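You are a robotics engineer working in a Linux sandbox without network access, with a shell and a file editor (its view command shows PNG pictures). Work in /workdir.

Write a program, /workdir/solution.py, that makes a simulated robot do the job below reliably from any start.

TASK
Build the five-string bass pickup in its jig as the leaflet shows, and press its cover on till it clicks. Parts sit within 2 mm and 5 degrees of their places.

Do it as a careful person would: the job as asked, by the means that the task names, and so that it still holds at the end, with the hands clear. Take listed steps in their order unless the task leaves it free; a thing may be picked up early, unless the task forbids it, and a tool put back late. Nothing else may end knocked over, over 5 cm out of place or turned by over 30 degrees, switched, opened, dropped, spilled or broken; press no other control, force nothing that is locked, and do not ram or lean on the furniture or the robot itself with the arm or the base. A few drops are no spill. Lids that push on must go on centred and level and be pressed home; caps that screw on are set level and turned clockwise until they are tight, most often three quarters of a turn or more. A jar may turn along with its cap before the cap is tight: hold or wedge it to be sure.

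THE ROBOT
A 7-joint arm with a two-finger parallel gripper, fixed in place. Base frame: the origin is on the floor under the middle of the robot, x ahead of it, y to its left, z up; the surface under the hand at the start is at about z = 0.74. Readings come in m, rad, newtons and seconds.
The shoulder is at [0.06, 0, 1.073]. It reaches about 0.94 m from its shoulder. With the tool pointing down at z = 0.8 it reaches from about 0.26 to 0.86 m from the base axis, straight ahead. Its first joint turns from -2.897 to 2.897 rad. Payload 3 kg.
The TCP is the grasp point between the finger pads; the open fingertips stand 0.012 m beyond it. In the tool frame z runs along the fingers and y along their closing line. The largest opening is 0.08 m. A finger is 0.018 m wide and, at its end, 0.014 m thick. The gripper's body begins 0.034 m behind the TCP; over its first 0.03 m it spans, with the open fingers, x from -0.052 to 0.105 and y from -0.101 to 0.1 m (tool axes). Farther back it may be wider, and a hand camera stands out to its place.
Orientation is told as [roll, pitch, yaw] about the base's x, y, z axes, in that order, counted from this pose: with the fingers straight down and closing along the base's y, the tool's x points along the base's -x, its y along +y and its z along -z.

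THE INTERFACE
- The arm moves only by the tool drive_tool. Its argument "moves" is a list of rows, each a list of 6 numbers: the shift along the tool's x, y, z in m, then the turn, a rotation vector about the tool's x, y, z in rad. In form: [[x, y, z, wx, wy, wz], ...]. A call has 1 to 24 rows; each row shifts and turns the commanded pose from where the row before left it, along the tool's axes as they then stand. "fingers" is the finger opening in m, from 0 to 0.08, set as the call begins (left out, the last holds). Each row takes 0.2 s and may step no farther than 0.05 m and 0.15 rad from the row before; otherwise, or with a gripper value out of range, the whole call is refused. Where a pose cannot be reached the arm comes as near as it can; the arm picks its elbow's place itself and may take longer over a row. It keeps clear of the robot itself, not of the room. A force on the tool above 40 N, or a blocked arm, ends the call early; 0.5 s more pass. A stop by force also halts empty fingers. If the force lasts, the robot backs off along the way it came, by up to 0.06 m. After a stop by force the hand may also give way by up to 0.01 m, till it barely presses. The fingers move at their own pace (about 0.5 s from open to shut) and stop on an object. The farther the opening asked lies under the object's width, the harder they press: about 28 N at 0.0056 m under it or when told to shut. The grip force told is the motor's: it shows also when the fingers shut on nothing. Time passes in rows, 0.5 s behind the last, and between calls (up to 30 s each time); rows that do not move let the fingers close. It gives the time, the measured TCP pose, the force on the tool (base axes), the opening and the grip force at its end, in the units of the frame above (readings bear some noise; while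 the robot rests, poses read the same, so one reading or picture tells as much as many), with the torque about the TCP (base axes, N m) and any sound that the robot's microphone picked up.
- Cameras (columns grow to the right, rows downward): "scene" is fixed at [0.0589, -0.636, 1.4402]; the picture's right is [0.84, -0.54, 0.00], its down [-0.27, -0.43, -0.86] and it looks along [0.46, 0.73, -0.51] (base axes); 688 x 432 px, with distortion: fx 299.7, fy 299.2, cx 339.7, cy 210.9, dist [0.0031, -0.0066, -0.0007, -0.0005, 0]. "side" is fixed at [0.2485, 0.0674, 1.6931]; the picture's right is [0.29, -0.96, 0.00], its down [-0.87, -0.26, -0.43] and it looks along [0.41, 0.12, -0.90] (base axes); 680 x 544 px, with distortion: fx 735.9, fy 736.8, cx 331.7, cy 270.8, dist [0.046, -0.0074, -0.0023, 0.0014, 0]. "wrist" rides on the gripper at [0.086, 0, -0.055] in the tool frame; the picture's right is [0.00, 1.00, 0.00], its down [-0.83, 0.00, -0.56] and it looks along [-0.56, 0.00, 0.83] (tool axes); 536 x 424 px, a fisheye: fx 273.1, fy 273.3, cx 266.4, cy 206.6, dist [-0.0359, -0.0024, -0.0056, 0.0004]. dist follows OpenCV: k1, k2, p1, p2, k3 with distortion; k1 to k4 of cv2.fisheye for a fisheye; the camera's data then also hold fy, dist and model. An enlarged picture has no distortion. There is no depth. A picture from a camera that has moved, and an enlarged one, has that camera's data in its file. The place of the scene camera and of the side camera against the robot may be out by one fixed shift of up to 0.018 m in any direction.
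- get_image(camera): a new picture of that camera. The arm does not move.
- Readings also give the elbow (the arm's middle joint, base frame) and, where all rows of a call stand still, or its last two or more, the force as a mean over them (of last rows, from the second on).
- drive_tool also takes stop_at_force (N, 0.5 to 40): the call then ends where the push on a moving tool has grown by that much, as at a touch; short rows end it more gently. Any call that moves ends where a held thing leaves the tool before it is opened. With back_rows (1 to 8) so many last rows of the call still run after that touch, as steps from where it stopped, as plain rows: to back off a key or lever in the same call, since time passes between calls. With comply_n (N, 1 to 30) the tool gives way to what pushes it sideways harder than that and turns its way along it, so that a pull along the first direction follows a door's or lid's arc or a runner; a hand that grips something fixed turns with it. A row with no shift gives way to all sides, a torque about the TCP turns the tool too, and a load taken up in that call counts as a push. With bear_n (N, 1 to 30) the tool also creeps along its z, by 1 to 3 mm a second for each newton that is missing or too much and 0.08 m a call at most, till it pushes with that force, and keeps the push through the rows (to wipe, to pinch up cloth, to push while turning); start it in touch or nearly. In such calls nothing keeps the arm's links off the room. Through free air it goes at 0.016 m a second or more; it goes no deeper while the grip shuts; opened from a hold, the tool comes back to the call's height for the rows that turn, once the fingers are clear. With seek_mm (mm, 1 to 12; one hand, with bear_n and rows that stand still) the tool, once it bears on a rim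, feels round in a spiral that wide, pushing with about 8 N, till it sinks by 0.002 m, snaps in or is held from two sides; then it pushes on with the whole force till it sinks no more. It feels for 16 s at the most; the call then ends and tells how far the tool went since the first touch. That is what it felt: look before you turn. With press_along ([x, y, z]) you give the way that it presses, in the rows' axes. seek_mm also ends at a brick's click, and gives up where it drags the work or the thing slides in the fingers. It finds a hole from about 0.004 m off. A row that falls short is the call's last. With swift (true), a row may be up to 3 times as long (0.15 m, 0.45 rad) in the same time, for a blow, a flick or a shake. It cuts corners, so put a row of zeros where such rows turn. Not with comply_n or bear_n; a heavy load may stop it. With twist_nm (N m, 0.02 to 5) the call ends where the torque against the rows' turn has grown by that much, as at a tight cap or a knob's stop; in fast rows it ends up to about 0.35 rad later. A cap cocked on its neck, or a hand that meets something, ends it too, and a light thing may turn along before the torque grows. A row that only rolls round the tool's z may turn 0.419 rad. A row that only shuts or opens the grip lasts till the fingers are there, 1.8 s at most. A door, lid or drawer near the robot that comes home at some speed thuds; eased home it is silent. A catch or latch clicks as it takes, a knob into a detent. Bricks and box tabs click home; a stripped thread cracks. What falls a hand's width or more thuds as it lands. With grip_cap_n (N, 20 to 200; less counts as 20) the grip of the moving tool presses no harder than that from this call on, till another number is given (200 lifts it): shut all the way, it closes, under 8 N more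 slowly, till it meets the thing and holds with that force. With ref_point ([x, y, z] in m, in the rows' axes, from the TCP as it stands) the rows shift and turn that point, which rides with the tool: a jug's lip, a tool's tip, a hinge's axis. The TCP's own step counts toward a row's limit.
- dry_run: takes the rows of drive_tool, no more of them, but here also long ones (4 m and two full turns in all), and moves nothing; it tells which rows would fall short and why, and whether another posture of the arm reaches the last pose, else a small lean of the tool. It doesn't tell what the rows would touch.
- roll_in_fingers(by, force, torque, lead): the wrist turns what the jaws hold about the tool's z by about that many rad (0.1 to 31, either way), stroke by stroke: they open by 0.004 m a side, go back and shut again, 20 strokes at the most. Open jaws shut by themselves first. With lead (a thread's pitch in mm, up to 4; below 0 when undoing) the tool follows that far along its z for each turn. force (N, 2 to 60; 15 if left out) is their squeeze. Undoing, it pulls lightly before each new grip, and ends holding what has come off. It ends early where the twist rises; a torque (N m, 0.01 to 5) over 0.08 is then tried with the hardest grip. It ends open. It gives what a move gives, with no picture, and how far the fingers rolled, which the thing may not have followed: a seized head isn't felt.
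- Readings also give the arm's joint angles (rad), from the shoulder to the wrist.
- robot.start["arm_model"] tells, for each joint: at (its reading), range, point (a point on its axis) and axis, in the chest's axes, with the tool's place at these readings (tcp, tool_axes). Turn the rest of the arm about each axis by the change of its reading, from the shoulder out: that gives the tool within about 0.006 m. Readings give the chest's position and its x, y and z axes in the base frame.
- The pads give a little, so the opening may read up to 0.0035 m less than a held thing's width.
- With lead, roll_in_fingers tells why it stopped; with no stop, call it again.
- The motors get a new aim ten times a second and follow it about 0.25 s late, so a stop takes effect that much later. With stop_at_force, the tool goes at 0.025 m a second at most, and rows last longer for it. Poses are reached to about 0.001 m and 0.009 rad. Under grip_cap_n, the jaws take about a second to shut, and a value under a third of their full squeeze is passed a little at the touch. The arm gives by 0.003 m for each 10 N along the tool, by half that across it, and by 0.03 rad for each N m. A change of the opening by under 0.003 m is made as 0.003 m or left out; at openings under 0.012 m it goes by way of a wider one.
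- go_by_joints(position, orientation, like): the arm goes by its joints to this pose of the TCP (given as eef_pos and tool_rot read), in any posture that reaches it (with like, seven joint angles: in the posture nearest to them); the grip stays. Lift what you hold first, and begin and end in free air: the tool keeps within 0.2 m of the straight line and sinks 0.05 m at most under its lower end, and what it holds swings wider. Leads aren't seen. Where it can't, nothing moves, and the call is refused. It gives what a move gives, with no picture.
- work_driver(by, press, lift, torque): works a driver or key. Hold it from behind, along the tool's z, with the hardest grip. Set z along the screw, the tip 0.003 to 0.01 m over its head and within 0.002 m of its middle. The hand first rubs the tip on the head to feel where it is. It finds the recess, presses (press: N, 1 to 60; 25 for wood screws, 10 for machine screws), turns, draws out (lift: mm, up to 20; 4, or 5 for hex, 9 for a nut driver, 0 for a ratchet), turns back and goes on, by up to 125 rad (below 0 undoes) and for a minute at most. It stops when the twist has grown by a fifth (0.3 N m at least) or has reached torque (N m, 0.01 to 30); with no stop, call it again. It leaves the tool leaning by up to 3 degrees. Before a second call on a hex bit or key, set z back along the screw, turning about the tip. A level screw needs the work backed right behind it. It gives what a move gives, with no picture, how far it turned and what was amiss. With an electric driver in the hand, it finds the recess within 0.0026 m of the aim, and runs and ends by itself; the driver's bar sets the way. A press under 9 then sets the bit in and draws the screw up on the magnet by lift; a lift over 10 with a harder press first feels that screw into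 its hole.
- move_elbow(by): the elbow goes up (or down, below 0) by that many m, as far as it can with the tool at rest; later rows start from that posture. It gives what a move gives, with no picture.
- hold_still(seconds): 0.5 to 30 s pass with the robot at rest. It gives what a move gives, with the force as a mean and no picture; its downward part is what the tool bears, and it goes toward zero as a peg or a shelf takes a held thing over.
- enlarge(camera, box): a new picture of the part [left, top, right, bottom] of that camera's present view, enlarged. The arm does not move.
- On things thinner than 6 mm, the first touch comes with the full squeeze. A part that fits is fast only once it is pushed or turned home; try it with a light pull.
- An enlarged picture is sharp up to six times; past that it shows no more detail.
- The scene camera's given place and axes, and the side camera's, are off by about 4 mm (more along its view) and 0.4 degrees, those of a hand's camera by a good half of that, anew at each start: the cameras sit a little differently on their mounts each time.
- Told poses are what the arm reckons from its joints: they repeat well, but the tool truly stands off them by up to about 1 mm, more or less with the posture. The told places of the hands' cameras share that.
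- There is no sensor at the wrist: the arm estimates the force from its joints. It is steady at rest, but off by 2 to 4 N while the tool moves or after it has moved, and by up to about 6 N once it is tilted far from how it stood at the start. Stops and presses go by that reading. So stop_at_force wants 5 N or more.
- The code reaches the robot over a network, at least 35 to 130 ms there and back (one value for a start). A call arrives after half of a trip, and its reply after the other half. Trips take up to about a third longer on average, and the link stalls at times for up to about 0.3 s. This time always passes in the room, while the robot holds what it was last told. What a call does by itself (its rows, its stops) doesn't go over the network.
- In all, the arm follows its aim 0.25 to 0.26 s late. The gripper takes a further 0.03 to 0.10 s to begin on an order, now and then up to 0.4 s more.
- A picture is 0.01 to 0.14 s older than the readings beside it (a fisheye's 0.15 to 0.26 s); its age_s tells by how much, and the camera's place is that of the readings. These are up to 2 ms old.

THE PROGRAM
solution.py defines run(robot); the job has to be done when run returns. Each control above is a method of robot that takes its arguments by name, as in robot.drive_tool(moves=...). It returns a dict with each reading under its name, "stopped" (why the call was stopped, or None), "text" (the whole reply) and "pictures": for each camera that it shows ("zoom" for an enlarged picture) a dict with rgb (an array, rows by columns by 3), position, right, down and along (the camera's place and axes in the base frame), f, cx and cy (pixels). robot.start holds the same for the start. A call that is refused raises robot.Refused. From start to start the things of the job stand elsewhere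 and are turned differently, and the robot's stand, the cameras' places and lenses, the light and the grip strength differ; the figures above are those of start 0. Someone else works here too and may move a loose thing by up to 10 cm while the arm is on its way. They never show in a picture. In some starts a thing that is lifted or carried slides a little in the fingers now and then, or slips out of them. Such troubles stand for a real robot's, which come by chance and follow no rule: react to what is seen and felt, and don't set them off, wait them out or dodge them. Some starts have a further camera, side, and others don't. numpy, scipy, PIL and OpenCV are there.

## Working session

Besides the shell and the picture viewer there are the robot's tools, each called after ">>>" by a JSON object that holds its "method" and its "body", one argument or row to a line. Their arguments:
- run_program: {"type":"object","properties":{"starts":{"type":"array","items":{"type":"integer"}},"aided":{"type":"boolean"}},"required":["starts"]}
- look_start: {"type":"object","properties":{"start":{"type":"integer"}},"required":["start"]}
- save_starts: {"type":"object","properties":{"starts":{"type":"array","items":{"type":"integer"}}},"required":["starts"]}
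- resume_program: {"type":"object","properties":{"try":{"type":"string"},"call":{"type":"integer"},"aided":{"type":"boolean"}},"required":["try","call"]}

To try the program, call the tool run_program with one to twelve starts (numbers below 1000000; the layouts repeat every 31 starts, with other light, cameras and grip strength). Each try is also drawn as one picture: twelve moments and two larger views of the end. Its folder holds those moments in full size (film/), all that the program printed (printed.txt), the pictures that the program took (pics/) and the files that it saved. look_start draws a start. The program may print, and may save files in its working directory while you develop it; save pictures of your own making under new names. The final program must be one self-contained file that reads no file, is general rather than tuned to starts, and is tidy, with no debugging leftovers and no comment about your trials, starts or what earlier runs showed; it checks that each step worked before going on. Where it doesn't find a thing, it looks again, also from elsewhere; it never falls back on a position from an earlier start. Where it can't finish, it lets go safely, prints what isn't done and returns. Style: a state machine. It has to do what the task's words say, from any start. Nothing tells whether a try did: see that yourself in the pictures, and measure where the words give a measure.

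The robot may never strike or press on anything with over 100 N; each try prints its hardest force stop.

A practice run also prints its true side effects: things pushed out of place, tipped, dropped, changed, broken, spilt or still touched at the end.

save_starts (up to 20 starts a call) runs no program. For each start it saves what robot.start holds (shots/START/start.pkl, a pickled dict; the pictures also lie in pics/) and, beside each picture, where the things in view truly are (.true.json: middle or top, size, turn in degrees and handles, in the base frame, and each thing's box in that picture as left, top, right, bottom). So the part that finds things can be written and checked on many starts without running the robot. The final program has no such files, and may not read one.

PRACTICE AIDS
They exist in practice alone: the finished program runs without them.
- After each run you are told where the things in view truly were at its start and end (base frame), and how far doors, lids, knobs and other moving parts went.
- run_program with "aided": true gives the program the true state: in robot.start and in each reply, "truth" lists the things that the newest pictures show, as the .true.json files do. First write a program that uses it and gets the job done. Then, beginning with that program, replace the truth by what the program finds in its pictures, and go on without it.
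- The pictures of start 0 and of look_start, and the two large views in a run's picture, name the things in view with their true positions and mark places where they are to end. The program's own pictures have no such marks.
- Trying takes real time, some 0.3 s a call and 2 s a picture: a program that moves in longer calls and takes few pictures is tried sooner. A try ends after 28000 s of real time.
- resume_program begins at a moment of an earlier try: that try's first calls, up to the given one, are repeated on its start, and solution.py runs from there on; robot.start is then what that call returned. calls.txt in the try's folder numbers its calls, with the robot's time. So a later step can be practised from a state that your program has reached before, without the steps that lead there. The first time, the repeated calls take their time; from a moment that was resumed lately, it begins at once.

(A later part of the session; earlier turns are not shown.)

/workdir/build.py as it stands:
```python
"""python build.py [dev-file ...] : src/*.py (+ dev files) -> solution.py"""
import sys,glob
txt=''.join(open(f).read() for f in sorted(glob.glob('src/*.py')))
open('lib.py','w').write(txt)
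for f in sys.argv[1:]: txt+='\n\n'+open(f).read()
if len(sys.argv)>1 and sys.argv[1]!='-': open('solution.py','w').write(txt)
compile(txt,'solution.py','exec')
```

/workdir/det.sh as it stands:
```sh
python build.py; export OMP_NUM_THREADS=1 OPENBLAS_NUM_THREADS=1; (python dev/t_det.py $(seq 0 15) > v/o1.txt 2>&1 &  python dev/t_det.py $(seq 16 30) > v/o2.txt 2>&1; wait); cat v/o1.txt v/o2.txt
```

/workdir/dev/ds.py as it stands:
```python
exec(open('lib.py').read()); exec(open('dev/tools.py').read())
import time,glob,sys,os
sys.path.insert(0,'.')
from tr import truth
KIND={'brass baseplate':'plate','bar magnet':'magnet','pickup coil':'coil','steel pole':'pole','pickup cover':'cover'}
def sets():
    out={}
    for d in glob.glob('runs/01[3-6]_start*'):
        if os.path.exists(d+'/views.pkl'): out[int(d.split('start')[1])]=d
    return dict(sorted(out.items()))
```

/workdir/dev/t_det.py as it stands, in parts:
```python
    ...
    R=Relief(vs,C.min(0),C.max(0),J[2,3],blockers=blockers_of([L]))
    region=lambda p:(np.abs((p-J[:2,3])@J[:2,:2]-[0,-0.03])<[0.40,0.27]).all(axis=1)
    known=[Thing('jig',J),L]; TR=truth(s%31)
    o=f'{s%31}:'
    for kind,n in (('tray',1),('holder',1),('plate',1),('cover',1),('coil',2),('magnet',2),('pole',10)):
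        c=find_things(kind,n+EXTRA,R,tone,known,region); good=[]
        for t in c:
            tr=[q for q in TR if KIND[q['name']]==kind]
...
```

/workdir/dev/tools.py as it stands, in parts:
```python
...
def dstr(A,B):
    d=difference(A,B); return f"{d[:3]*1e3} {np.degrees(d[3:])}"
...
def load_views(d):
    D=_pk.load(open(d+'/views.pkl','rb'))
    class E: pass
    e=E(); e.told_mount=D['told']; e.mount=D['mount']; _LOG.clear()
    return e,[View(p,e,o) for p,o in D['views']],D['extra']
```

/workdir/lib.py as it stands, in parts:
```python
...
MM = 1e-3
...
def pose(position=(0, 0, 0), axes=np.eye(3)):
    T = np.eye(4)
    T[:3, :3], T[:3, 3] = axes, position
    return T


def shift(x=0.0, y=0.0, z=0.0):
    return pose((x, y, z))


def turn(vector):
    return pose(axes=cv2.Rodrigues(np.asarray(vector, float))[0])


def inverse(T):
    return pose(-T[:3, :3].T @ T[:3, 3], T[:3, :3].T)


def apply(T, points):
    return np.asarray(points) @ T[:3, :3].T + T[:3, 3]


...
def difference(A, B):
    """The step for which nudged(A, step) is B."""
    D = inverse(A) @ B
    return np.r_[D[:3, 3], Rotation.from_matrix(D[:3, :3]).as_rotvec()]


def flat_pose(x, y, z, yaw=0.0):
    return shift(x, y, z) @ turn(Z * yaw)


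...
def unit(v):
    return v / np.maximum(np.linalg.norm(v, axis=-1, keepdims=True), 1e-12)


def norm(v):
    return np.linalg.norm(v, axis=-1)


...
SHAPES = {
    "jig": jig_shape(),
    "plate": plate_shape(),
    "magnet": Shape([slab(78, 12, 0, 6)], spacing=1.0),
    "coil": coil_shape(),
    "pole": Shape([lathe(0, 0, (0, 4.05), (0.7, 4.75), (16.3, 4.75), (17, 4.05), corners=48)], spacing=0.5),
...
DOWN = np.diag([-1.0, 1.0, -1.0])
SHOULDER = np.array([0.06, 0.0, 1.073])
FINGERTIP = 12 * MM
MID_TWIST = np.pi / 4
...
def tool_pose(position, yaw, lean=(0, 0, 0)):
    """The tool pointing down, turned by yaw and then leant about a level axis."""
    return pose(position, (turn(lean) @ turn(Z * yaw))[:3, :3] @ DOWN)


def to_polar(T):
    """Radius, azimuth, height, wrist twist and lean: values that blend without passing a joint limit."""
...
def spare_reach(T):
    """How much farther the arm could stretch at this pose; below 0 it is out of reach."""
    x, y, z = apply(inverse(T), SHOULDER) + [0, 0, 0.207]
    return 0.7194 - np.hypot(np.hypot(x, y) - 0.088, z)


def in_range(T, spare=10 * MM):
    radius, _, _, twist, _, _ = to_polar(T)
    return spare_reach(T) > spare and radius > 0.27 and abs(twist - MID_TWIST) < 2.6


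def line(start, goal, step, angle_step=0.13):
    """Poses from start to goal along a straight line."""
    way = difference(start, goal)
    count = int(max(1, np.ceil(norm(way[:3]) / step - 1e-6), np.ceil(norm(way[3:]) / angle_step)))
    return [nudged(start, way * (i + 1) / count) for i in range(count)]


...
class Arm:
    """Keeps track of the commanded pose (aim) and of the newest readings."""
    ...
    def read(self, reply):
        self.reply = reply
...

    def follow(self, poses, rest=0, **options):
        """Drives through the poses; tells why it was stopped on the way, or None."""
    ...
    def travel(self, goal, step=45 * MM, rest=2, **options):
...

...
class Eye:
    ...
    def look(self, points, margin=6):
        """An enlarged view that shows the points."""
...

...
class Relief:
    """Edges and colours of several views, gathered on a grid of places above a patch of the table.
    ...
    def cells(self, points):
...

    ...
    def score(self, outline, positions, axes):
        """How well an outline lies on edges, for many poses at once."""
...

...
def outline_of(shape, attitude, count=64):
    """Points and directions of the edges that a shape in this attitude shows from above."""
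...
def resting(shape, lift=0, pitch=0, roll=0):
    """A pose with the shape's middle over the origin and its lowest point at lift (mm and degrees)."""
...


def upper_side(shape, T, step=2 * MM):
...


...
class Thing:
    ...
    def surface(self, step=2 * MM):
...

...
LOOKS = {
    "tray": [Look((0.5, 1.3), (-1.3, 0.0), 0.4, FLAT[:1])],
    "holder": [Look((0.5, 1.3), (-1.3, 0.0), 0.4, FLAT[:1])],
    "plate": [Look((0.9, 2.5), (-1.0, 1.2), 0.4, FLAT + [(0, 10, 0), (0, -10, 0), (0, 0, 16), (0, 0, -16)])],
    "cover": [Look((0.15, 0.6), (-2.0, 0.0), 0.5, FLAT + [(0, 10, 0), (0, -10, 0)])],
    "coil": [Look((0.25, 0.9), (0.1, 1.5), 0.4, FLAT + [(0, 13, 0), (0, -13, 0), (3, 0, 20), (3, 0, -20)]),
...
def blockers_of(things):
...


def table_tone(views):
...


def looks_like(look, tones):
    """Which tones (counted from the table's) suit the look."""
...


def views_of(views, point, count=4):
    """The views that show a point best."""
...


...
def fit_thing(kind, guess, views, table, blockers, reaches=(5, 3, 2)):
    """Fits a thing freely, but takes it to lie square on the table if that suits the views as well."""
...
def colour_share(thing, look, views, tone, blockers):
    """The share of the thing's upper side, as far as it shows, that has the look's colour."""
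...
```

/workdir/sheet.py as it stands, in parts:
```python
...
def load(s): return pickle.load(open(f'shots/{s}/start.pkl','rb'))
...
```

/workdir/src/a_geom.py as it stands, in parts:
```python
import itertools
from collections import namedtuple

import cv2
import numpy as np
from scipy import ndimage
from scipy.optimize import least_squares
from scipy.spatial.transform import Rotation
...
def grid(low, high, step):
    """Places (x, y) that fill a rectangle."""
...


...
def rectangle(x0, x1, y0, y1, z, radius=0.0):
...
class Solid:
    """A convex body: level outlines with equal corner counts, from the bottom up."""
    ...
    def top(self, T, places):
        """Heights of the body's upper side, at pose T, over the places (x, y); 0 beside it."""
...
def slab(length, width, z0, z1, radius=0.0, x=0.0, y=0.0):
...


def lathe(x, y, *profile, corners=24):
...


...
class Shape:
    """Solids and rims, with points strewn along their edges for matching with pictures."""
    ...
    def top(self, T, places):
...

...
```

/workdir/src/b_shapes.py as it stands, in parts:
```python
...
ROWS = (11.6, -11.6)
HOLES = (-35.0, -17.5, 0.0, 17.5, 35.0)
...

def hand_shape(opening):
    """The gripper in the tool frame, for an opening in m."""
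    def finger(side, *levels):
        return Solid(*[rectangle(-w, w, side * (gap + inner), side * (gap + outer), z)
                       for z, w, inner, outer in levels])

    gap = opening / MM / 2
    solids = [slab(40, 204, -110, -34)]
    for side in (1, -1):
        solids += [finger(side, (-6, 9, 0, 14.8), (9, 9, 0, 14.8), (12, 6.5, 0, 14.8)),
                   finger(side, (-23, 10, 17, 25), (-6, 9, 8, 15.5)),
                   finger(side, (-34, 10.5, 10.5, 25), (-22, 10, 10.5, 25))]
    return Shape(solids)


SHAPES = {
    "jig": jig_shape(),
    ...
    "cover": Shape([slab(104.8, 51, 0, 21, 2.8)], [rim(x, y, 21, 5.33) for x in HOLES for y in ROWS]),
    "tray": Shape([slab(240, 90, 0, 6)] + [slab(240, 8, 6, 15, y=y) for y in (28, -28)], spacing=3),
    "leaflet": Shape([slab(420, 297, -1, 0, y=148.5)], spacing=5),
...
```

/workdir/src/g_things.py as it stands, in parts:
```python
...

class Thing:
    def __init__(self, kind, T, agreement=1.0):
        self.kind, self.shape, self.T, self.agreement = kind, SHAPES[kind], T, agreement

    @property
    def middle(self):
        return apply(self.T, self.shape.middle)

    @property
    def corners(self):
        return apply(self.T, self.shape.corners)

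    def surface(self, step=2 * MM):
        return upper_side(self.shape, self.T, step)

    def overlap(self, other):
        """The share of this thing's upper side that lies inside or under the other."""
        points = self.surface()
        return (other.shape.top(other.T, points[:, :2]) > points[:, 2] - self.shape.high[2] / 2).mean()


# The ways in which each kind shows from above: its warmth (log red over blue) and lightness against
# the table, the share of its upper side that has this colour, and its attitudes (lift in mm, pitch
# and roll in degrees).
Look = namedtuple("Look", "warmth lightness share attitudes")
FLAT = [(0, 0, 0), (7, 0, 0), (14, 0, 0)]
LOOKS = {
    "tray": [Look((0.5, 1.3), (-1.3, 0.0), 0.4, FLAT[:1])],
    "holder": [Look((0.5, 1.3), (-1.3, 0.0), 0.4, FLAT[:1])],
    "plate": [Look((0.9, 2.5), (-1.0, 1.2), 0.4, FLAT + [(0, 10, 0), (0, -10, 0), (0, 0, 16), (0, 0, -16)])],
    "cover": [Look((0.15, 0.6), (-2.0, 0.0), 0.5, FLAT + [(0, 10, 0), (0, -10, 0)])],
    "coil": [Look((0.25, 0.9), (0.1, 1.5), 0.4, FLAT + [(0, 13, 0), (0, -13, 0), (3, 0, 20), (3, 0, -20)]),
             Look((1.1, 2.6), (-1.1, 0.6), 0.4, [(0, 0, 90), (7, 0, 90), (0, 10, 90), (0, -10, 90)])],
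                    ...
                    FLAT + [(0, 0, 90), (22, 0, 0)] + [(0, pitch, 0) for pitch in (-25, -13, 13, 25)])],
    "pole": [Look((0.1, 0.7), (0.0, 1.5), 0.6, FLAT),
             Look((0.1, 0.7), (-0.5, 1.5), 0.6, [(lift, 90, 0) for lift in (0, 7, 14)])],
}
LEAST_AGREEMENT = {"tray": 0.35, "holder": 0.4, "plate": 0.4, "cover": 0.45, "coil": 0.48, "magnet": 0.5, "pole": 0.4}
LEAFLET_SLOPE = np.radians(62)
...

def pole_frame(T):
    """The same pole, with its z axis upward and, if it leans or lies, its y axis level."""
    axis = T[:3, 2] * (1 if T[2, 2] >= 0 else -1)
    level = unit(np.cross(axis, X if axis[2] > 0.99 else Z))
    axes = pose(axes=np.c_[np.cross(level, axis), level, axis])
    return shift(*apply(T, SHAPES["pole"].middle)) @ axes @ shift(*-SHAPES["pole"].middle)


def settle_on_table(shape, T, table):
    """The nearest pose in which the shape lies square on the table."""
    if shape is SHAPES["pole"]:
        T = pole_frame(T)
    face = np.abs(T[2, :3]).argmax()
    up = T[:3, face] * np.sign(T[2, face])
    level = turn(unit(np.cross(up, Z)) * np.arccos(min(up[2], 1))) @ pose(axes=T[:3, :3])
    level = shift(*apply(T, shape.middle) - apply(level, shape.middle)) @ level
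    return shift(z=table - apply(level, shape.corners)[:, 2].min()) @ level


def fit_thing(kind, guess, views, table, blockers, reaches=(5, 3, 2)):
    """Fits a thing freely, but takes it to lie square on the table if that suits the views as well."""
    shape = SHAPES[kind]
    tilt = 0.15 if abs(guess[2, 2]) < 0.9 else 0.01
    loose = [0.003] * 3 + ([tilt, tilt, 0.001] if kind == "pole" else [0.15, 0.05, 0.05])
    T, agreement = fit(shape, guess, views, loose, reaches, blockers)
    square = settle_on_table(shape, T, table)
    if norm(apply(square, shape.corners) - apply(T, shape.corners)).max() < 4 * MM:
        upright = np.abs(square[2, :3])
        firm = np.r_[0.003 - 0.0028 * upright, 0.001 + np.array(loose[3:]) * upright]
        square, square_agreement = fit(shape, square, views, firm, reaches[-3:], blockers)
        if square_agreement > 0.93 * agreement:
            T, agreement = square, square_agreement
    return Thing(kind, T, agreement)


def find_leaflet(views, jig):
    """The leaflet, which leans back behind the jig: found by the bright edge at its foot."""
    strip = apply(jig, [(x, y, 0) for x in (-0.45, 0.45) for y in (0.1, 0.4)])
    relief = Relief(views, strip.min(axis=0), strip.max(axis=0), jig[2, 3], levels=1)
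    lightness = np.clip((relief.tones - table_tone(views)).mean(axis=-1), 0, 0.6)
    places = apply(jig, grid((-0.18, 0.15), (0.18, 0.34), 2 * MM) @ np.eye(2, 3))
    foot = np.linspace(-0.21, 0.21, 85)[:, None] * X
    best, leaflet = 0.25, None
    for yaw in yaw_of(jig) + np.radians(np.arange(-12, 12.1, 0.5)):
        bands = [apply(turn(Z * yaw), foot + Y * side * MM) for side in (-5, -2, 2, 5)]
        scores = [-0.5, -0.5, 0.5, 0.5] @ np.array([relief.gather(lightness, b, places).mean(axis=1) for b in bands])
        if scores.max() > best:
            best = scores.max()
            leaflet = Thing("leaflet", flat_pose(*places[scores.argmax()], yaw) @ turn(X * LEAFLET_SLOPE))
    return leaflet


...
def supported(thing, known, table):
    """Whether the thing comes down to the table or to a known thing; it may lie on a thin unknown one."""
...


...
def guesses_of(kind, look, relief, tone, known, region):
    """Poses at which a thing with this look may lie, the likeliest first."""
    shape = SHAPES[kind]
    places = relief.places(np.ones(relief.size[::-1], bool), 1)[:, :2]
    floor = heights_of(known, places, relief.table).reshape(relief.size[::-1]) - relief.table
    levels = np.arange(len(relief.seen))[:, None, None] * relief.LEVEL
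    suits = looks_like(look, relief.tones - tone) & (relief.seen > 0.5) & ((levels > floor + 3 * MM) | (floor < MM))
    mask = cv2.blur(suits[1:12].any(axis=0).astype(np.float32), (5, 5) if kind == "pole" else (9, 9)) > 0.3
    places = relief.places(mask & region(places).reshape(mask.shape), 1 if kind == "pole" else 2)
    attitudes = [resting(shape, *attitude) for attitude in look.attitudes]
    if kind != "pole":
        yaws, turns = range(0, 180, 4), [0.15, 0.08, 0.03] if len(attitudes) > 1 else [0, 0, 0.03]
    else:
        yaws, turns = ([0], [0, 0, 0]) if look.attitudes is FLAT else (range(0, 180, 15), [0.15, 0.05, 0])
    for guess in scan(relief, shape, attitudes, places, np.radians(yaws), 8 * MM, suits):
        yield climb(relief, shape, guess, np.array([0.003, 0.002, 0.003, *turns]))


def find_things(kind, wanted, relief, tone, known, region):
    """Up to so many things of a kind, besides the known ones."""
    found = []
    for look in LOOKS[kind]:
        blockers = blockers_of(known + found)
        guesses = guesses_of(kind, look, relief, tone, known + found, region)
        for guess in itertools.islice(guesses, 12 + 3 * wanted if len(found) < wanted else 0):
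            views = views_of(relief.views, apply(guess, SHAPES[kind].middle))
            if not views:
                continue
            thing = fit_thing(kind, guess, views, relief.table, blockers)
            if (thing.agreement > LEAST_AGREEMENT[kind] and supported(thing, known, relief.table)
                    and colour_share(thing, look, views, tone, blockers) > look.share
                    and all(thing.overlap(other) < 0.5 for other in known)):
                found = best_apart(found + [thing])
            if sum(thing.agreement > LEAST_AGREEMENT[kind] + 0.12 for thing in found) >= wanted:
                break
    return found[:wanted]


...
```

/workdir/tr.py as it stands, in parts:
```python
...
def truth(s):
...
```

```bash
cd /workdir && cat > dev/t_c.py <<'E'
exec(open('dev/ds.py').read())
for s in map(int,sys.argv[2:]):
    kind=sys.argv[1]; d=sets()[62+s]
    e,vs,x=load_views(d); J=x['jig']; vs=vs[x['n1']:]
    C=apply(J,[[a,b,0] for a in (-0.46,0.46) for b in (-0.33,0.27)])
    K=[Thing(*k) for k in _pk.load(open(f'v/known{s}.pkl','rb'))]
    R=Relief(vs,C.min(0),C.max(0),J[2,3],blockers=blockers_of(K[1:2])); tone=table_tone(vs)
    for q in truth(s):
        if KIND[q['name']]==kind and min(norm(k.middle-q['centre']) for k in K if k.kind==kind)>6e-3:
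            T=flat_pose(*q['centre'][:2],J[2,3]); w=views_of(vs,T[:3,3]); sh=SHAPES[kind]
            t=fit_thing(kind,T,w,J[2,3],[],(8,5,3,2)); o=outline_of(sh,t.T)
            print(s,apply(inverse(J),q['centre'])*1e3,len(w),dstr(T,t.T),round(t.agreement,2),colour_share(t,LOOKS[kind][0],w,tone,[]),R.score(o,t.T[None,:3,3],t.T[None,:3,:3]),looks_like(LOOKS[kind][0],R.tones-tone).ravel()[R.cells(t.surface())].mean(),R.seen.ravel()[R.cells(t.middle)])
E
python dev/t_c.py pole 6 13 20
```

```text
6 [ 149.55 -190.12    7.64] 2 [ 0.11 -2.44 -0.02] [ 0.  0. -0.] 0.64 0.9586776859504132 [0.79] 0.9473684210526315 2.0
13 [   4.78 -164.98    8.14] 4 [-0.66 -0.01 -0.05] [ 0. -0. -0.] 0.62 0.9325153374233128 [0.7] 0.9473684210526315 3.0
20 [  -6.4  -175.25    7.88] 2 [ 1.25  0.86 -3.01] [ 0.   -0.21  0.  ] 0.68 0.8768115942028986 [0.59] 0.8421052631578947 2.0
20 [ -55.37 -209.64    7.88] 2 [ 0.72  0.01 -1.99] [ 0.    0.08 -0.  ] 0.69 0.5357142857142857 [0.66] 0.7368421052631579 2.0
```

```bash
cd /workdir && python - <<'E'
s=open('src/g_things.py').read()
s=s.replace('''    mask = cv2.blur(suits[1:12]''','''    attitudes = [resting(shape, *attitude) for attitude in look.attitudes]
    if kind == "pole":
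        suits &= levels < cv2.dilate(floor, np.ones((5, 5))) + apply(attitudes[0], shape.corners)[:, 2].max() + 3 * MM
    mask = cv2.blur(suits[1:12]''')
s=s.replace('''    attitudes = [resting(shape, *attitude) for attitude in look.attitudes]
    if kind != "pole":''','''    if kind != "pole":''')
s=s.replace('"pole": 0.4}','"pole": 0.42}')
open('src/g_things.py','w').write(s)
E
bash det.sh | grep '!!'; cat v/o1.txt | head -3
```

```text
6: tra 0.46 hol 0.85 pla 0.55 cov 0.73 coi 0.60 mag 0.76 !!pole 0.50 d62 pol!!9 0.52 11s
20: tra 0.77 hol 0.86 pla 0.74 cov 0.79 coi 0.76 mag 0.77 !!pole 0.49 d68 pol!!9 0.55 12s
29: tra 0.78 hol 0.90 pla 0.84 cov 0.89 !!coil 0.74 d9 coi!!1 0.88 mag 0.78 pol 0.59 6s
0: tra 0.77 hol 0.96 pla 0.81 cov 0.83 coi 0.81 mag 0.84 pol 0.57 6s
1: tra 0.71 hol 0.88 pla 0.82 cov 0.78 coi 0.63 mag 0.86 pol 0.54 10s
2: tra 0.72 hol 0.83 pla 0.81 cov 0.87 coi 0.76 mag 0.89 pol 0.57 10s
```

```bash
cd /workdir && python - <<'E'
s=open('src/g_things.py').read()
s=s.replace('''            if sum(thing.agreement > LEAST_AGREEMENT[kind] + 0.12 for thing in found) >= wanted:
                break
''','')
open('src/g_things.py','w').write(s)
s=open('dev/t_c.py').read()
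s+='''            region=lambda p:(np.abs((p-J[:2,3])@J[:2,:2]-[0,-0.03])<[0.40,0.27]).all(axis=1)
            kn=[k for k in K if k.kind!=kind]
            for i,g in enumerate(itertools.islice(guesses_of(kind,LOOKS[kind][0],R,tone,kn,region),80)):
                if norm((g-T)[:2,3])<0.015:
                    t=fit_thing(kind,g,views_of(vs,g[:3,3]),J[2,3],blockers_of(kn)); print(' guess',i,dstr(T,g),dstr(T,t.T),t.agreement,supported(t,kn,J[2,3]))
'''
open('dev/t_c.py','w').write(s)
E
python build.py; python dev/t_c.py pole 6 20
```

```text
6 [ 149.55 -190.12    7.64] 2 [ 0.11 -2.44 -0.02] [ 0.  0. -0.] 0.64 0.9586776859504132 [0.79] 0.9473684210526315 2.0
 guess 0 [-2.16 -2.83 10.55] [0. 0. 0.] [-1.55 -2.93  9.09] [-0.15 -0.06  0.  ] 0.503972044461648 False
20 [ -55.37 -209.64    7.88] 2 [ 0.72  0.01 -1.99] [ 0.    0.08 -0.  ] 0.69 0.5357142857142857 [0.66] 0.7368421052631579 2.0
 guess 6 [ 0.35 -0.06  0.  ] [0. 0. 0.] [ 0.71  0.01 -1.98] [ 0.01  0.08 -0.  ] 0.6877924062009638 True
```

```bash
cd /workdir && python - <<'E'
s=open('src/g_things.py').read()
s=s.replace('Look((0.1, 0.7), (0.0, 1.5), 0.6, FLAT)','Look((0.05, 0.7), (0.0, 1.5), 0.45, FLAT)')
s=s.replace('''.max() < 4 * MM:
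        upright''','''.max() < (10 if kind == "pole" else 4) * MM:
        upright''')
s=s.replace('''    square = settle_on_table(shape, T, table)
''','''    T = canonical(kind, T)
    square = settle_on_table(shape, T, table)
''')
old=s[s.index('def pole_frame'):s.index('def settle_on_table')]
s=s.replace(old,'''def canonical(kind, T):
    """The same body, with the axes chosen among those that its symmetry allows.

    z points up; for a thing on its side y does, and for a lying pole y is level."""
    shape, axes = SHAPES[kind], T[:3, :3]
    if kind == "pole":
        axis = axes[:, 2] * (1 if axes[2, 2] >= 0 else -1)
        level = unit(np.cross(axis, X if axis[2] > 0.99 else Z))
        axes = np.c_[np.cross(level, axis), level, axis]
    elif kind in ("coil", "magnet") and axes[2, 1] + axes[2, 2] < 0:
        axes = axes * [1, -1, -1]
    return pose(apply(T, shape.middle), axes) @ shift(*-shape.middle)


''')
s=s.replace('''    if shape is SHAPES["pole"]:
        T = pole_frame(T)
''','')
open('src/g_things.py','w').write(s)
E
grep -n "centre" runs/011_start0/printed.txt | head -40; wc -l runs/00[4-9]*/printed.txt runs/010*/printed.txt; head -c 2500 runs/010_start0/printed.txt
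```

```text
7:     centre [  1.96   1.03 -10.15]
8:     centre [  0.16  -0.17 -10.45]
20:     centre [ 2.37  1.44 -7.22]
21:     centre [-0.43  0.44 -7.32]
22:     centre [-0.43  0.44 -7.32]
23:     centre [ 0.67 -1.36 -7.32]
35:     centre [-0.24 -0.07 -6.56]
47:     centre [ -0.38   0.29 -10.16]
48:     centre [ -0.38   0.29 -10.16]
49:     centre [  0.32  -0.41 -10.06]
50:     centre [ 0.32 -0.41 -9.96]
62:     centre [ -1.08   0.19 -10.5 ]
63:     centre [ -0.38  -0.51 -10.5 ]
64:     centre [  0.42   0.49 -10.3 ]
65:     centre [  0.42   0.49 -10.3 ]
77:     centre [ -0.59   0.04 -14.35]
78:     centre [ -0.29  -0.01 -14.36]
90:     centre [ -0.55   0.18 -14.22]
91:     centre [ -0.29   0.06 -14.24]
103:     centre [ -0.21   0.05 -13.36]
115:     centre [  1.92  -0.86 -14.9 ]
116:     centre [ -0.48  -0.46 -15.1 ]
117:     centre [  0.4    0.57 -15.02]
118:     centre [ -0.39   0.64 -14.9 ]
130:     centre [  1.56  -1.38 -14.44]
131:     centre [ -0.44  -0.18 -14.64]
132:     centre [ -0.07  -0.11 -14.76]
144:     centre [  0.3   -0.38 -14.34]
145:     centre [ -0.5    0.59 -14.07]
146:     centre [  0.26  -0.73 -14.23]
147:     centre [ -0.47   0.52 -14.38]
159:     centre [  0.46   0.24 -13.85]
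160:     centre [ -0.26  -0.49 -14.05]
161:     centre [ -0.16  -0.06 -14.05]
173:     centre [  0.3    0.15 -14.97]
174:     centre [  0.18   0.12 -14.88]
186:     centre [ -0.73  -0.35 -15.07]
187:     centre [ -0.43   0.55 -14.67]
188:     centre [  0.04  -0.37 -14.8 ]
189:     centre [ -0.05  -0.26 -14.79]
   43 runs/004_start0/printed.txt
   82 runs/005_start0/printed.txt
    0 runs/006_start0/printed.txt
   85 runs/007_start0/printed.txt
    3 runs/008_start0/printed.txt
    2 runs/009_start9/printed.txt
   68 runs/010_start0/printed.txt
  283 total
above pose [419.8 250.  760.1] rot [ 0.   -0.11  0.11] F [-0.7  1.6  0.8] w 0.0 20.3 | None
touch pose [419.8 250.1 752.2] rot [ 0.   -0.11  0.11] F [-1.   0.8  1.7] w 0.0 20.9 | stopped in row 11: the force on the tool changed by as much as was asked; the commanded pose now lies on the row's line, as far along as the tool got
clock: 7.3
eef_pos: [0.4198, 0.2501, 0.7522]
tool_rot: [0.0, -0.002, 0.002]
wrist_force: [-1.0, 0.8, 1.7]
ft_torque: [0.0, -0.1, 0.13]
gripper_width: 0.0
finger_force: 20.9
joint angles: [0.719, 0.436, -0.073, 2.545, 0.185, 0.162, 0.468]
elbow: [0.2202, 0.1321, 1.3252]
joints allow a turn about the tool's z of: [2.269, -5.061]
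chest position: [0.0001, 0.0, 1.073]
chest axes: [[1.0, 0.0, 0.0], [0.0, 1.0, 0.0], [0.0, 0.0, 1.0]]
stopped in row 11: the force on the tool changed by as much as was asked; the commanded pose now lies on the row's line, as far along as the tool got
rest pose [419.8 250.1 752.2] rot [ 0.   -0.11  0.11] F [-0.8  1.1  0.9] w 0.0 20.5 | None
up 10 pose [419.8 250.2 761.6] rot [ 0.   -0.11  0.11] F [-1.   1.7 -0.2] w 0.0 20.9 | None
0.754 pose [420.7 249.7 754.2] rot [ 0.   -0.11  0.11] F [-1.5  1.1  1.3] w 0.0 20.3 | None
0.753 pose [420.5 249.9 753.4] rot [ 0.   -0.11  0.11] F [-1.2  0.5  2.3] w 0.0 20.3 | None
0.752 pose [420.7 249.7 752.4] rot [ 0.   -0.11  0.11] F [-1.   0.4  1. ] w 0.0 20.4 | None
0.751 pose [420.7 249.7 752.4] rot [ 0.   -0.11  0.11] F [-1.5  0.   3.9] w 0.0 20.0 | None
0.75 pose [420.7 249.7 752.4] rot [0.   0.   0.11] F [-2.2 -0.5  6.5] w 0.0 20.4 | None
0.749 pose [420.8 249.7 752.4] rot [0.   0.   0.11] F [-2.8 -1.   9.3] w 0.0 20.4 | None
0.748 pose [420.8 249.7 752.4] rot [0.   0.   0.11] F [-3.6 -1.6 12. ] w 0.0 21.0 | None
above pose [420.9 249.6 760.4] rot [ 0.   -0.11  0.11] F [-0.1  1.3  0.8] w 0.0 20.9 | None
fast touch pose [420.5 249.8 753.1] rot [-0.06  0.    0.11] F [-1.7  0.6  0.1] w 0.0 0.1 | stopped in row 3: the force on the tool passed its limit at 40 N (the readings are from after the stop); the commanded pose is now the measured one
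clock: 23.6
eef_pos: [0.4205, 0.2498, 0.7531]
tool_rot: [-0.001, 0.0, 0.002]
wrist_force: [-1.7, 0.6, 0.1]
ft_torque: [-0.11, -0.17, 0.05]
gripper_width: 0.0
finger_force: 0.1
joint angles: [0.717, 0.435, -0.075, 2.545, 0.183, 0.168, 0.468]
elbow: [0.2201, 0.1321, 1.325]
joints allow a turn about the tool's z of: [2.269, -5.061]
chest position: [0.0, -0.0001, 1.073]
chest axes: [[1.0, 0.0, 0.0001], [0.0, 1.0, 0.0001], [-0.0001, -0.0001, 1.
```

```bash
cd /workdir && cat > dev/e5.py <<'E'
def run(robot):
    arm=Arm(robot)
    G=tool_pose((0.6,0.16,0.85),0.3); arm.travel(G,rest=4); arm.aim=G
    p0=arm.pose
    def pr(tag,L): print(tag,' '.join(f"({a[0]:.1f},{a[1]:.1f},{a[2]:.1f})" for a in L))
    for name,d in (('x',X),('y',Y),('z',Z)):
        L=[]
        for i in range(1,13):
            arm.follow([shift(*(d*i*0.25e-3))@G],rest=2); L.append((arm.pose-p0)[:3,3]*1e3)
        pr('step '+name,L); arm.follow([G],rest=2)
    for name,d in (('x',X),('y',Y)):
        L=[]
        for i in range(0,9):
            g=shift(*(d*i*0.25e-3))@G
            arm.follow([shift(z=0.006)@g,g],rest=2); L.append((arm.pose-p0)[:3,3]*1e3)
        pr('hop '+name,L)
    L=[]
    for i in range(0,9):
        g=G@turn(Z*i*0.002); arm.follow([g],rest=2); L.append(difference(p0,arm.pose)[3:]*1e3)
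    pr('yaw',L); L=[]
    for i in range(0,9):
        g=G@turn(X*i*0.002); arm.follow([g],rest=2); L.append(difference(p0,arm.pose)[3:]*1e3)
    pr('roll',L); L=[]
    for i in range(0,9):
        g=shift(*(X*i*0.25e-3))@G; arm.follow([g],rest=2,comply_n=30); L.append((arm.pose-p0)[:3,3]*1e3)
    pr('comply x',L); L=[]
    for i in range(0,9):
        g=shift(*(X*i*0.25e-3))@G; arm.follow([shift(z=0.003)@g],rest=0); arm.follow(line(arm.aim,g,1e-3),rest=2,stop_at_force=10); L.append((arm.pose-p0)[:3,3]*1e3)
    pr('stopf x',L)
E
python build.py dev/tools.py dev/e5.py
```

```text
(no output)
```

>>> {"method": "run_program", "body": {
  "starts": [0]
}}

```text
start 0: the program ran to its end; ended at 125 s after 103 calls; force stops 0; side effects: none; picture: runs/017_start0/film.png
truly, at the start (base frame, m): brass baseplate middle [0.736, 0.428, 0.748], turned -11.0 degrees; bar magnet middle [0.535, 0.255, 0.743], turned 5.0 degrees; pickup coil middle [0.7, 0.083, 0.746], turned 46.0 degrees; bar magnet middle [0.515, 0.42, 0.756], turned 104.0 degrees; pickup coil middle [0.717, 0.233, 0.746], turned -118.0 degrees; steel pole middle [0.644, -0.03, 0.748], turned -106.0 degrees; steel pole middle [0.491, 0.173, 0.748], turned 35.0 degrees; steel pole middle [0.663, 0.26, 0.748], turned 84.0 degrees; steel pole middle [0.778, 0.135, 0.748], turned 90.0 degrees; steel pole middle [0.762, -0.066, 0.748], turned 155.0 degrees; steel pole middle [0.646, -0.124, 0.748], turned 119.0 degrees; steel pole middle [0.775, -0.098, 0.748], turned 48.0 degrees; steel pole middle [0.653, 0.005, 0.748], turned 134.0 degrees; steel pole middle [0.468, -0.053, 0.748], turned -169.0 degrees; steel pole middle [0.637, -0.081, 0.748], turned -170.0 degrees; pickup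 cover middle [0.49, 0.096, 0.75], turned -87.0 degrees
truly, at the end (base frame, m): brass baseplate middle [0.736, 0.428, 0.748], turned -11.0 degrees; bar magnet middle [0.535, 0.255, 0.743], turned 5.0 degrees; pickup coil middle [0.7, 0.083, 0.746], turned 46.0 degrees; bar magnet middle [0.515, 0.42, 0.756], turned 104.0 degrees; pickup coil middle [0.717, 0.233, 0.746], turned -118.0 degrees; steel pole middle [0.644, -0.03, 0.748], turned -106.0 degrees; steel pole middle [0.491, 0.173, 0.748], turned 35.0 degrees; steel pole middle [0.663, 0.26, 0.748], turned 84.0 degrees; steel pole middle [0.778, 0.135, 0.748], turned 90.0 degrees; steel pole middle [0.762, -0.066, 0.748], turned 155.0 degrees; steel pole middle [0.646, -0.124, 0.748], turned 119.0 degrees; steel pole middle [0.775, -0.098, 0.748], turned 48.0 degrees; steel pole middle [0.653, 0.005, 0.748], turned 134.0 degrees; steel pole middle [0.468, -0.053, 0.748], turned -169.0 degrees; steel pole middle [0.637, -0.081, 0.748], turned -170.0 degrees; pickup cover middle [0.49, 0.096, 0.75], turned -87.0 degrees
step x (-0.1,0.1,0.0) (-0.1,0.1,0.0) (0.4,0.1,0.0) (0.5,0.1,-0.2) (0.5,0.0,-0.2) (0.5,0.0,-0.2) (1.6,-0.3,-0.4) (1.6,-0.3,-0.4) (1.7,-0.3,-0.4) (1.7,-0.3,-0.4) (2.4,-0.3,-0.3) (2.4,-0.3,-0.3)
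step y (-0.9,0.0,-0.4) (-0.9,0.0,-0.3) (-0.2,0.8,-0.4) (-0.2,0.8,-0.3) (-0.2,0.8,-0.3) (-0.2,0.8,-0.3) (-0.2,0.8,-0.3) (-0.4,1.9,-0.4) (-0.4,1.9,-0.3) (-0.4,1.9,-0.3) (-0.4,1.9,-0.4) (0.1,2.8,-0.2)
step z (0.3,-0.3,-0.5) (0.3,-0.3,-0.5) (0.3,-0.3,0.5) (0.3,-0.3,0.5) (0.3,-0.3,0.5) (0.3,-0.3,0.5) (0.3,-0.2,1.4) (0.3,-0.2,1.4) (0.3,-0.2,1.4) (0.3,-0.2,1.4) (0.4,-0.2,1.4) (0.3,-0.4,2.4)
hop x (-0.1,-0.5,-1.0) (0.0,-0.5,-0.8) (0.2,-0.5,-0.5) (0.2,-0.6,-0.6) (0.4,-0.6,-0.6) (0.4,-0.9,-0.4) (0.5,-0.9,-0.4) (1.7,-0.9,-0.7) (1.7,-0.9,-0.6)
hop y (-0.5,-0.6,-1.1) (-0.3,-0.6,-0.8) (-0.4,-0.5,-0.8) (-0.4,-0.5,-0.7) (0.3,0.1,-1.1) (0.2,0.2,-1.1) (0.1,0.3,-0.7) (-0.3,0.7,-1.1) (-0.2,0.7,-0.6)
yaw (-2.0,0.0,0.0) (0.0,0.0,0.0) (-2.0,0.0,0.0) (-2.0,0.0,0.0) (-2.0,0.0,0.0) (-0.0,-1.0,9.0) (-2.0,-1.0,9.0) (-0.0,-1.0,9.0) (-2.0,-1.0,9.0)
roll (-2.0,0.0,0.0) (0.0,0.0,0.0) (0.0,0.0,0.0) (5.0,-6.0,1.0) (5.0,-6.0,1.0) (5.0,-6.0,1.0) (5.0,-6.0,1.0) (5.0,-6.0,1.0) (12.0,1.0,-0.0)
comply x (0.1,-1.2,-0.5) (0.1,-1.2,-0.5) (0.1,-1.2,-0.5) (0.1,-1.2,-0.5) (1.1,-1.0,-0.6) (1.1,-0.9,-0.6) (1.1,-0.9,-0.6) (1.1,-0.9,-0.6) (1.1,-0.9,-0.6)
stopf x (-0.2,-1.3,-0.5) (-0.1,-1.2,-0.3) (0.0,-1.2,-0.8) (0.5,-1.2,-0.9) (0.2,-1.2,-0.9) (1.0,-1.3,-0.9) (0.8,-1.4,-0.8) (1.4,-1.6,-0.7) (1.4,-1.7,-0.6)
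```

```bash
cd /workdir && python - <<'E'
s=open('src/a_geom.py').read()
s=s.replace("import itertools\nfrom collections import namedtuple\n","import itertools\nfrom collections import namedtuple\nfrom functools import cached_property, lru_cache\n").replace("from scipy import ndimage\n","")
open('src/a_geom.py','w').write(s)

s=open('src/b_shapes.py').read()
s=s.replace('''def hand_shape(opening):
    """The gripper in the tool frame, for an opening in m."""
''','''@lru_cache(maxsize=None)
def hand_shape(opening):
    """The gripper in the tool frame, for an opening in m."""
''')
s=s.replace('''SHAPES = {''','''@lru_cache(maxsize=None)
def hand_points(opening):
    """Points all over the hand, with its camera and wrist, for telling how near it comes to things."""
    body = Solid(rectangle(-32, 32, -102, 102, -110), rectangle(-32, 32, -102, 102, -48),
                 rectangle(-22, 22, -101, 101, -34))
    bulk = Shape([body, slab(32, 60, -80, -34, x=-36), slab(76, 36, -80, -38, x=68),
                  lathe(0, 0, (-300, 55), (-110, 55), corners=8)], spacing=7)
    tips = [(x, side * (opening / MM / 2 + y), 12) for x in (-3, 0, 3) for y in (3, 6, 9, 12) for side in (1, -1)]
    return np.vstack([bulk.points, Shape(hand_shape(opening).solids[1:], spacing=2.5).points, np.array(tips) * MM])


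SHAPES = {''')
s=s.replace('"tray": Shape([slab(240, 90, 0, 6)] + [slab(240, 8,','"tray": Shape([slab(240, 90, 0, 6)] + [slab(247, 8,')
open('src/b_shapes.py','w').write(s)

s=open('src/g_things.py').read()
old=s[s.index('class Thing'):s.index('# The ways in which')]
new='''class Thing:
    """Something at a pose. The hand keeps the margin (in mm) away from its sides."""

    def __init__(self, kind, T, agreement=1.0, margin=2):
        self.kind, self.shape, self.T, self.agreement, self.margin = kind, SHAPES[kind], T, agreement, margin
        self.middle = apply(T, self.shape.middle)
        self.corners = apply(T, self.shape.corners)

    @cached_property
    def height_map(self):
        """The first cell and the heights of its upper side, in cells of a millimetre."""
        low = np.floor(self.corners.min(axis=0)[:2] / MM).astype(int) - self.margin - 1
        high = np.ceil(self.corners.max(axis=0)[:2] / MM).astype(int) + self.margin + 1
        heights = self.shape.top(self.T, grid(low, high, 1) * MM).reshape(high[::-1] - low[::-1] + 1)
        disc = cv2.getStructuringElement(cv2.MORPH_ELLIPSE, (2 * self.margin + 1,) * 2)
        return low, cv2.dilate(heights.astype(np.float32), disc)

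    def surface(self, step=2 * MM):
        return upper_side(self.shape, self.T, step)

    def overlap(self, other):
        """The share of this thing's upper side that lies inside or under the other."""
        points = self.surface()
        return (other.shape.top(other.T, points[:, :2]) > points[:, 2] - self.shape.high[2] / 2).mean()

    def bears(self, other):
        """Whether the other thing lies over this one."""
        points = self.surface()
        return (other.shape.top(other.T, points[:, :2]) > points[:, 2] + 2 * MM).sum() >= 4


'''
s=s.replace(old,new)
s=s.replace('''turn(X * LEAFLET_SLOPE))''','''turn(X * LEAFLET_SLOPE), margin=6)''')
open('src/g_things.py','w').write(s)
E
cat > src/h_plan.py <<'E'


# ---------------------------------------------------------------- room for the hand

class Ground:
    """The heights of the table and of the things on it."""

    SPAN = 700

    def __init__(self, jig, things):
        self.low = np.round(jig[:2, 3] / MM).astype(int) - self.SPAN
        self.heights = np.full((2 * self.SPAN,) * 2, jig[2, 3], np.float32)
        for thing in things:
            low, patch = thing.height_map
            x, y = low - self.low
            window = self.heights[y:y + patch.shape[0], x:x + patch.shape[1]]
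            np.maximum(window, patch, out=window)

    def under(self, points):
        x, y = np.clip(np.rint(points[:, :2] / MM).astype(int) - self.low, 0, 2 * self.SPAN - 1).T
        return self.heights[y, x]

    def room(self, points):
        """How far the points could sink before one of them touches."""
        return (points[:, 2] - self.under(points)).min()

    def hand_room(self, tool, opening):
        return self.room(apply(tool, hand_points(round(opening, 3))))


def lean_of(tool):
    return np.arccos(np.clip(-tool[2, 2], -1, 1))


def strain_of(tool):
    """A cost for poses that the arm takes less easily; infinite for those it cannot take."""
    radius, _, _, twist, _, inward = to_polar(tool)
    if not in_range(tool, 4 * MM) or lean_of(tool) > 0.8 or inward > 0.25 + 2 * max(radius - 0.35, 0):
        return np.inf
    return 3 * lean_of(tool) + 0.3 * abs(twist - MID_TWIST) + 60 * max(0.02 - spare_reach(tool), 0)


# ---------------------------------------------------------------- choosing grasps

# For each kind of part (mm): the height of the sides that the fingers take, how deep they may go
# down these sides (the best first), and how far above its seat the part may be let go.
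Handling = namedtuple("Handling", "height depths drop")
HANDLING = {
    "plate": Handling(2, (6, 4, 1.9), 1.0),
    "magnet": Handling(6, (5.2, 4.2, 3.4, 2.7), 3.3),
    "coil": Handling(12, (9, 6.5, 4.2, 3.2), 5.5),
    "pole": Handling(17, (7, 5.5), 8.0),
    "cover": Handling(21, (14, 10, 6), 0.5),
}
RELEASE = 4 * MM

# tool: where the hand shuts; opening: how it comes there; held: the part's pose in the tool frame.
Grasp = namedtuple("Grasp", "tool opening width held cost")
# tool: where the hand lets go; goal: the part's pose at rest; drop: how far above it that is.
Placing = namedtuple("Placing", "tool goal drop cost")


def is_toppled(thing):
    return thing.T[2, 2] < 0.7


def grasp_frame(thing):
    """A frame in the middle of the part's upper side, x along it, with its length and its width."""
    length, width, _ = thing.shape.high - thing.shape.low
    if not is_toppled(thing):
        return thing.T @ shift(z=HANDLING[thing.kind].height * MM), length, width
    height, middle = thing.shape.high[2], thing.T @ shift(*thing.shape.middle)
    if thing.kind == "pole":
        return middle @ turn(Y * np.pi / 2 * np.sign(thing.T[2, 0])) @ shift(z=width / 2), height, width
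    return middle @ turn(-X * np.pi / 2) @ shift(z=width / 2), length, height


def grasp_options(thing):
    """(cost, offset along the part, yaw, pitch, depth) of each way to take it, the best first."""
    _, length, _ = grasp_frame(thing)
    depths, yaws, pitches = HANDLING[thing.kind].depths, (0, 180), range(-32, 33, 8)
    offsets = [u for u in range(-40, 41, 8) if abs(u) * MM < length / 2 - 10 * MM]
    if thing.kind == "pole" and is_toppled(thing):
        depths, offsets, pitches = (8.9,), (-4, 0, 4), (-42, -38, -34, -30, -15, 0, 15, 30, 34, 38, 42)
    elif thing.kind == "pole":
        offsets, yaws = (0,), range(0, 360, 15)
    elif is_toppled(thing):
        depths = (9, 6, 4)
    return sorted((abs(u) / 25 + abs(pitch) / 15 + 0.3 * rank, u * MM, np.radians(yaw), np.radians(pitch), depth * MM)
                  for u, yaw, pitch, (rank, depth) in itertools.product(offsets, yaws, pitches, enumerate(depths)))


def way_in(tool):
    """The direction from which the hand comes down on a part: as upright as the fingers allow."""
    return unit(Z - tool[:3, 1] * tool[2, 1])


def grasps(thing, ground):
    """Yields the grasps for which there is room, roughly the best first."""
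    frame, _, width = grasp_frame(thing)
    least_room = -0.7 * MM if thing.kind == "plate" else 0.3 * MM
    for cost, offset, yaw, pitch, depth in grasp_options(thing):
        tip = frame @ shift(offset, 0, 6.5 * MM * abs(np.sin(pitch)) - depth) @ turn(Z * yaw) @ turn(Y * pitch)
        tool = tip @ pose(axes=DOWN) @ shift(z=-FINGERTIP)
        cost += strain_of(tool)
        if cost == np.inf:
            continue
        above = shift(*way_in(tool) * 12 * MM) @ tool
        for gap, tightness in ((14 * MM, 0), (9 * MM, 0.4), (5 * MM, 1.2)):
            if all(ground.hand_room(T, opening) > least_room
                   for T, opening in ((tool, width + gap), (tool, width), (above, width + gap))):
                yield Grasp(tool, width + gap, width, inverse(tool) @ thing.T, cost + tightness)
                break


def best_placing(held, width, goals, ground, most_drop):
    """The best way to bring a held part to one of the goals, or None."""
    best = None
    for goal in goals:
        tool = goal @ inverse(held)
        cost = strain_of(tool)
        if cost < (best.cost if best else np.inf):
            drop = max(0.0, 0.4 * MM - min(ground.hand_room(tool, width + gap) for gap in (0, RELEASE)))
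            if drop <= most_drop and (best is None or cost + 100 * drop < best.cost):
                best = Placing(shift(z=drop) @ tool, goal, drop, cost + 100 * drop)
    return best


def best_grasp(thing, ground, placing_for, tried=()):
    """The best grasp among those after which placing_for(held, width) finds a placing."""
    best, count = None, 0
    for grasp in grasps(thing, ground):
        if any(np.allclose(grasp.held, held, atol=0.003) for held in tried):
            continue
        placing = placing_for(grasp.held, grasp.width)
        if placing:
            count += 1
            if best is None or grasp.cost + placing.cost < best.cost:
                best = grasp._replace(cost=grasp.cost + placing.cost)
            if count >= 60:
                break
    return best
E
cat > dev/t_plan.py <<'E'
exec(open('dev/ds.py').read())
STEPS=[('plate',shift(z=22*MM))]+[(k,shift(0,y*MM,z*MM)) for k,z in (('magnet',24),('coil',30)) for y in ROWS]+[('pole',shift(x*MM,y*MM,30*MM)) for y in ROWS for x in HOLES]+[('cover',shift(z=24*MM))]
for s in range(31):
    if len(sys.argv)>1 and str(s) not in sys.argv[1:]: continue
    K=[Thing(k,canonical(k,T),margin=6 if k=='leaflet' else 2) for k,T in _pk.load(open(f'v/known{s}.pkl','rb'))]
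    J=K[0].T; K[0].margin=0; fixed=K[:4]; loose=K[4:]; built=[]; o=f'{s}:'; t0=time.time()
    o+=''.join(f' [{b.kind} on {a.kind}]' for a in loose+K[:1] for b in loose if a is not b and a.bears(b))
    for kind,seat in STEPS:
        goals=[J@seat@turn(Z*a) for a in (np.arange(24)*np.pi/12 if kind=='pole' else (0,np.pi))]
        res=[]
        for t in [t for t in loose if t.kind==kind]:
            g=Ground(J,fixed+built+[q for q in loose if q is not t])
            b=None if is_toppled(t) else best_grasp(t,g,lambda h,w:best_placing(h,w,goals,g,HANDLING[kind].drop*MM))
            if b: res.append((b.cost,t,b,'')); 
            if b and kind=='pole': break
            if not b:
                b=next(grasps(t,g),None); res.append((100,t,b,'STAGE') if b else (200,t,None,'NONE'))
        if not res: continue
        c,t,b,tag=min(res,key=lambda r:r[0]); loose.remove(t); built.append(Thing(kind,J@seat,margin=0))
        if tag or c>4: o+=f' {kind}:{tag or round(c,1)}'+(f'{(apply(inverse(J),t.middle)*1e3).round()} r{norm((t.middle-SHOULDER)[:2]):.2f} t{np.degrees(np.arccos(t.T[2,2])):.0f}' if tag else '')
    print(o,f'{time.time()-t0:.0f}s',flush=True)
E
bash det.sh | grep '!!'; export OMP_NUM_THREADS=1; (python dev/t_plan.py $(seq 0 15) > v/o1.txt 2>&1 &  python dev/t_plan.py $(seq 16 30) > v/o2.txt 2>&1; wait); cat v/o1.txt v/o2.txt
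```

```text
4: tra 0.74 hol 0.93 pla 0.81 cov 0.84 coi 0.77 !!magnet 0.83 d14 mag!!1 0.91 pol 0.58 22s
26: tra 0.79 hol 0.93 pla 0.84 cov 0.80 coi 0.86 mag 0.87 !!pole 0.61 d189 pol!!9 0.59 16s
0: 3s
1: magnet:NONE[-85. 177.   3.] r0.79 t0 coil:NONE[-237.  197.    6.] r0.81 t0 cover:NONE[136. 153.  10.] r0.81 t0 4s
2: [plate on jig] coil:5.9 coil:NONE[-153.  162.   21.] r0.87 t2 4s
3: 3s
4: [magnet on magnet] magnet:NONE[ 74. 189.   3.] r0.82 t0 3s
5: 4s
6: coil:NONE[-29.  61.   9.] r0.69 t13 4s
7: pole:6.5 3s
8: [plate on jig] coil:4.6 4s
9: coil:4.2 coil:STAGE[-10. -75.  11.] r0.53 t87 3s
10: magnet:4.2 pole:4.7 pole:5.1 4s
11: [magnet on jig] pole:5.4 4s
12: [coil on jig] magnet:NONE[-143.  190.   -0.] r0.86 t2 4s
13: [magnet on jig] magnet:NONE[49. 53. 12.] r0.67 t18 4s
14: [magnet on jig] pole:5.0 pole:4.8 cover:6.6 3s
15: 4s
16: cover:NONE[258.  76.  10.] r0.86 t0 3s
17: coil:4.6 pole:4.5 3s
18: pole:4.5 cover:NONE[ 42. 178.  10.] r0.82 t0 4s
19: magnet:NONE[-95. 204.   3.] r0.74 t11 coil:STAGE[-161. -109.   11.] r0.43 t90 4s
20: [plate on jig] [magnet on jig] coil:NONE[137.  23.   6.] r0.63 t0 4s
21: magnet:NONE[-124.   89.    3.] r0.63 t0 coil:STAGE[-225.  185.   12.] r0.72 t88 4s
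22: cover:NONE[295. 161.  10.] r0.89 t0 4s
23: [magnet on jig] 3s
24: [magnet on jig] 3s
25: [coil on jig] [magnet on jig] plate:NONE[-242.   26.   17.] r0.57 t21 magnet:STAGE[-165.  179.    6.] r0.72 t90 4s
26: [pole on coil] [plate on jig] coil:8.9 pole:7.2 3s
27: [magnet on jig] magnet:6.6 coil:5.0 4s
28: [plate on jig] plate:NONE[-78. -77.  15.] r0.58 t14 4s
29: 3s
30: [plate on jig] 4s
```

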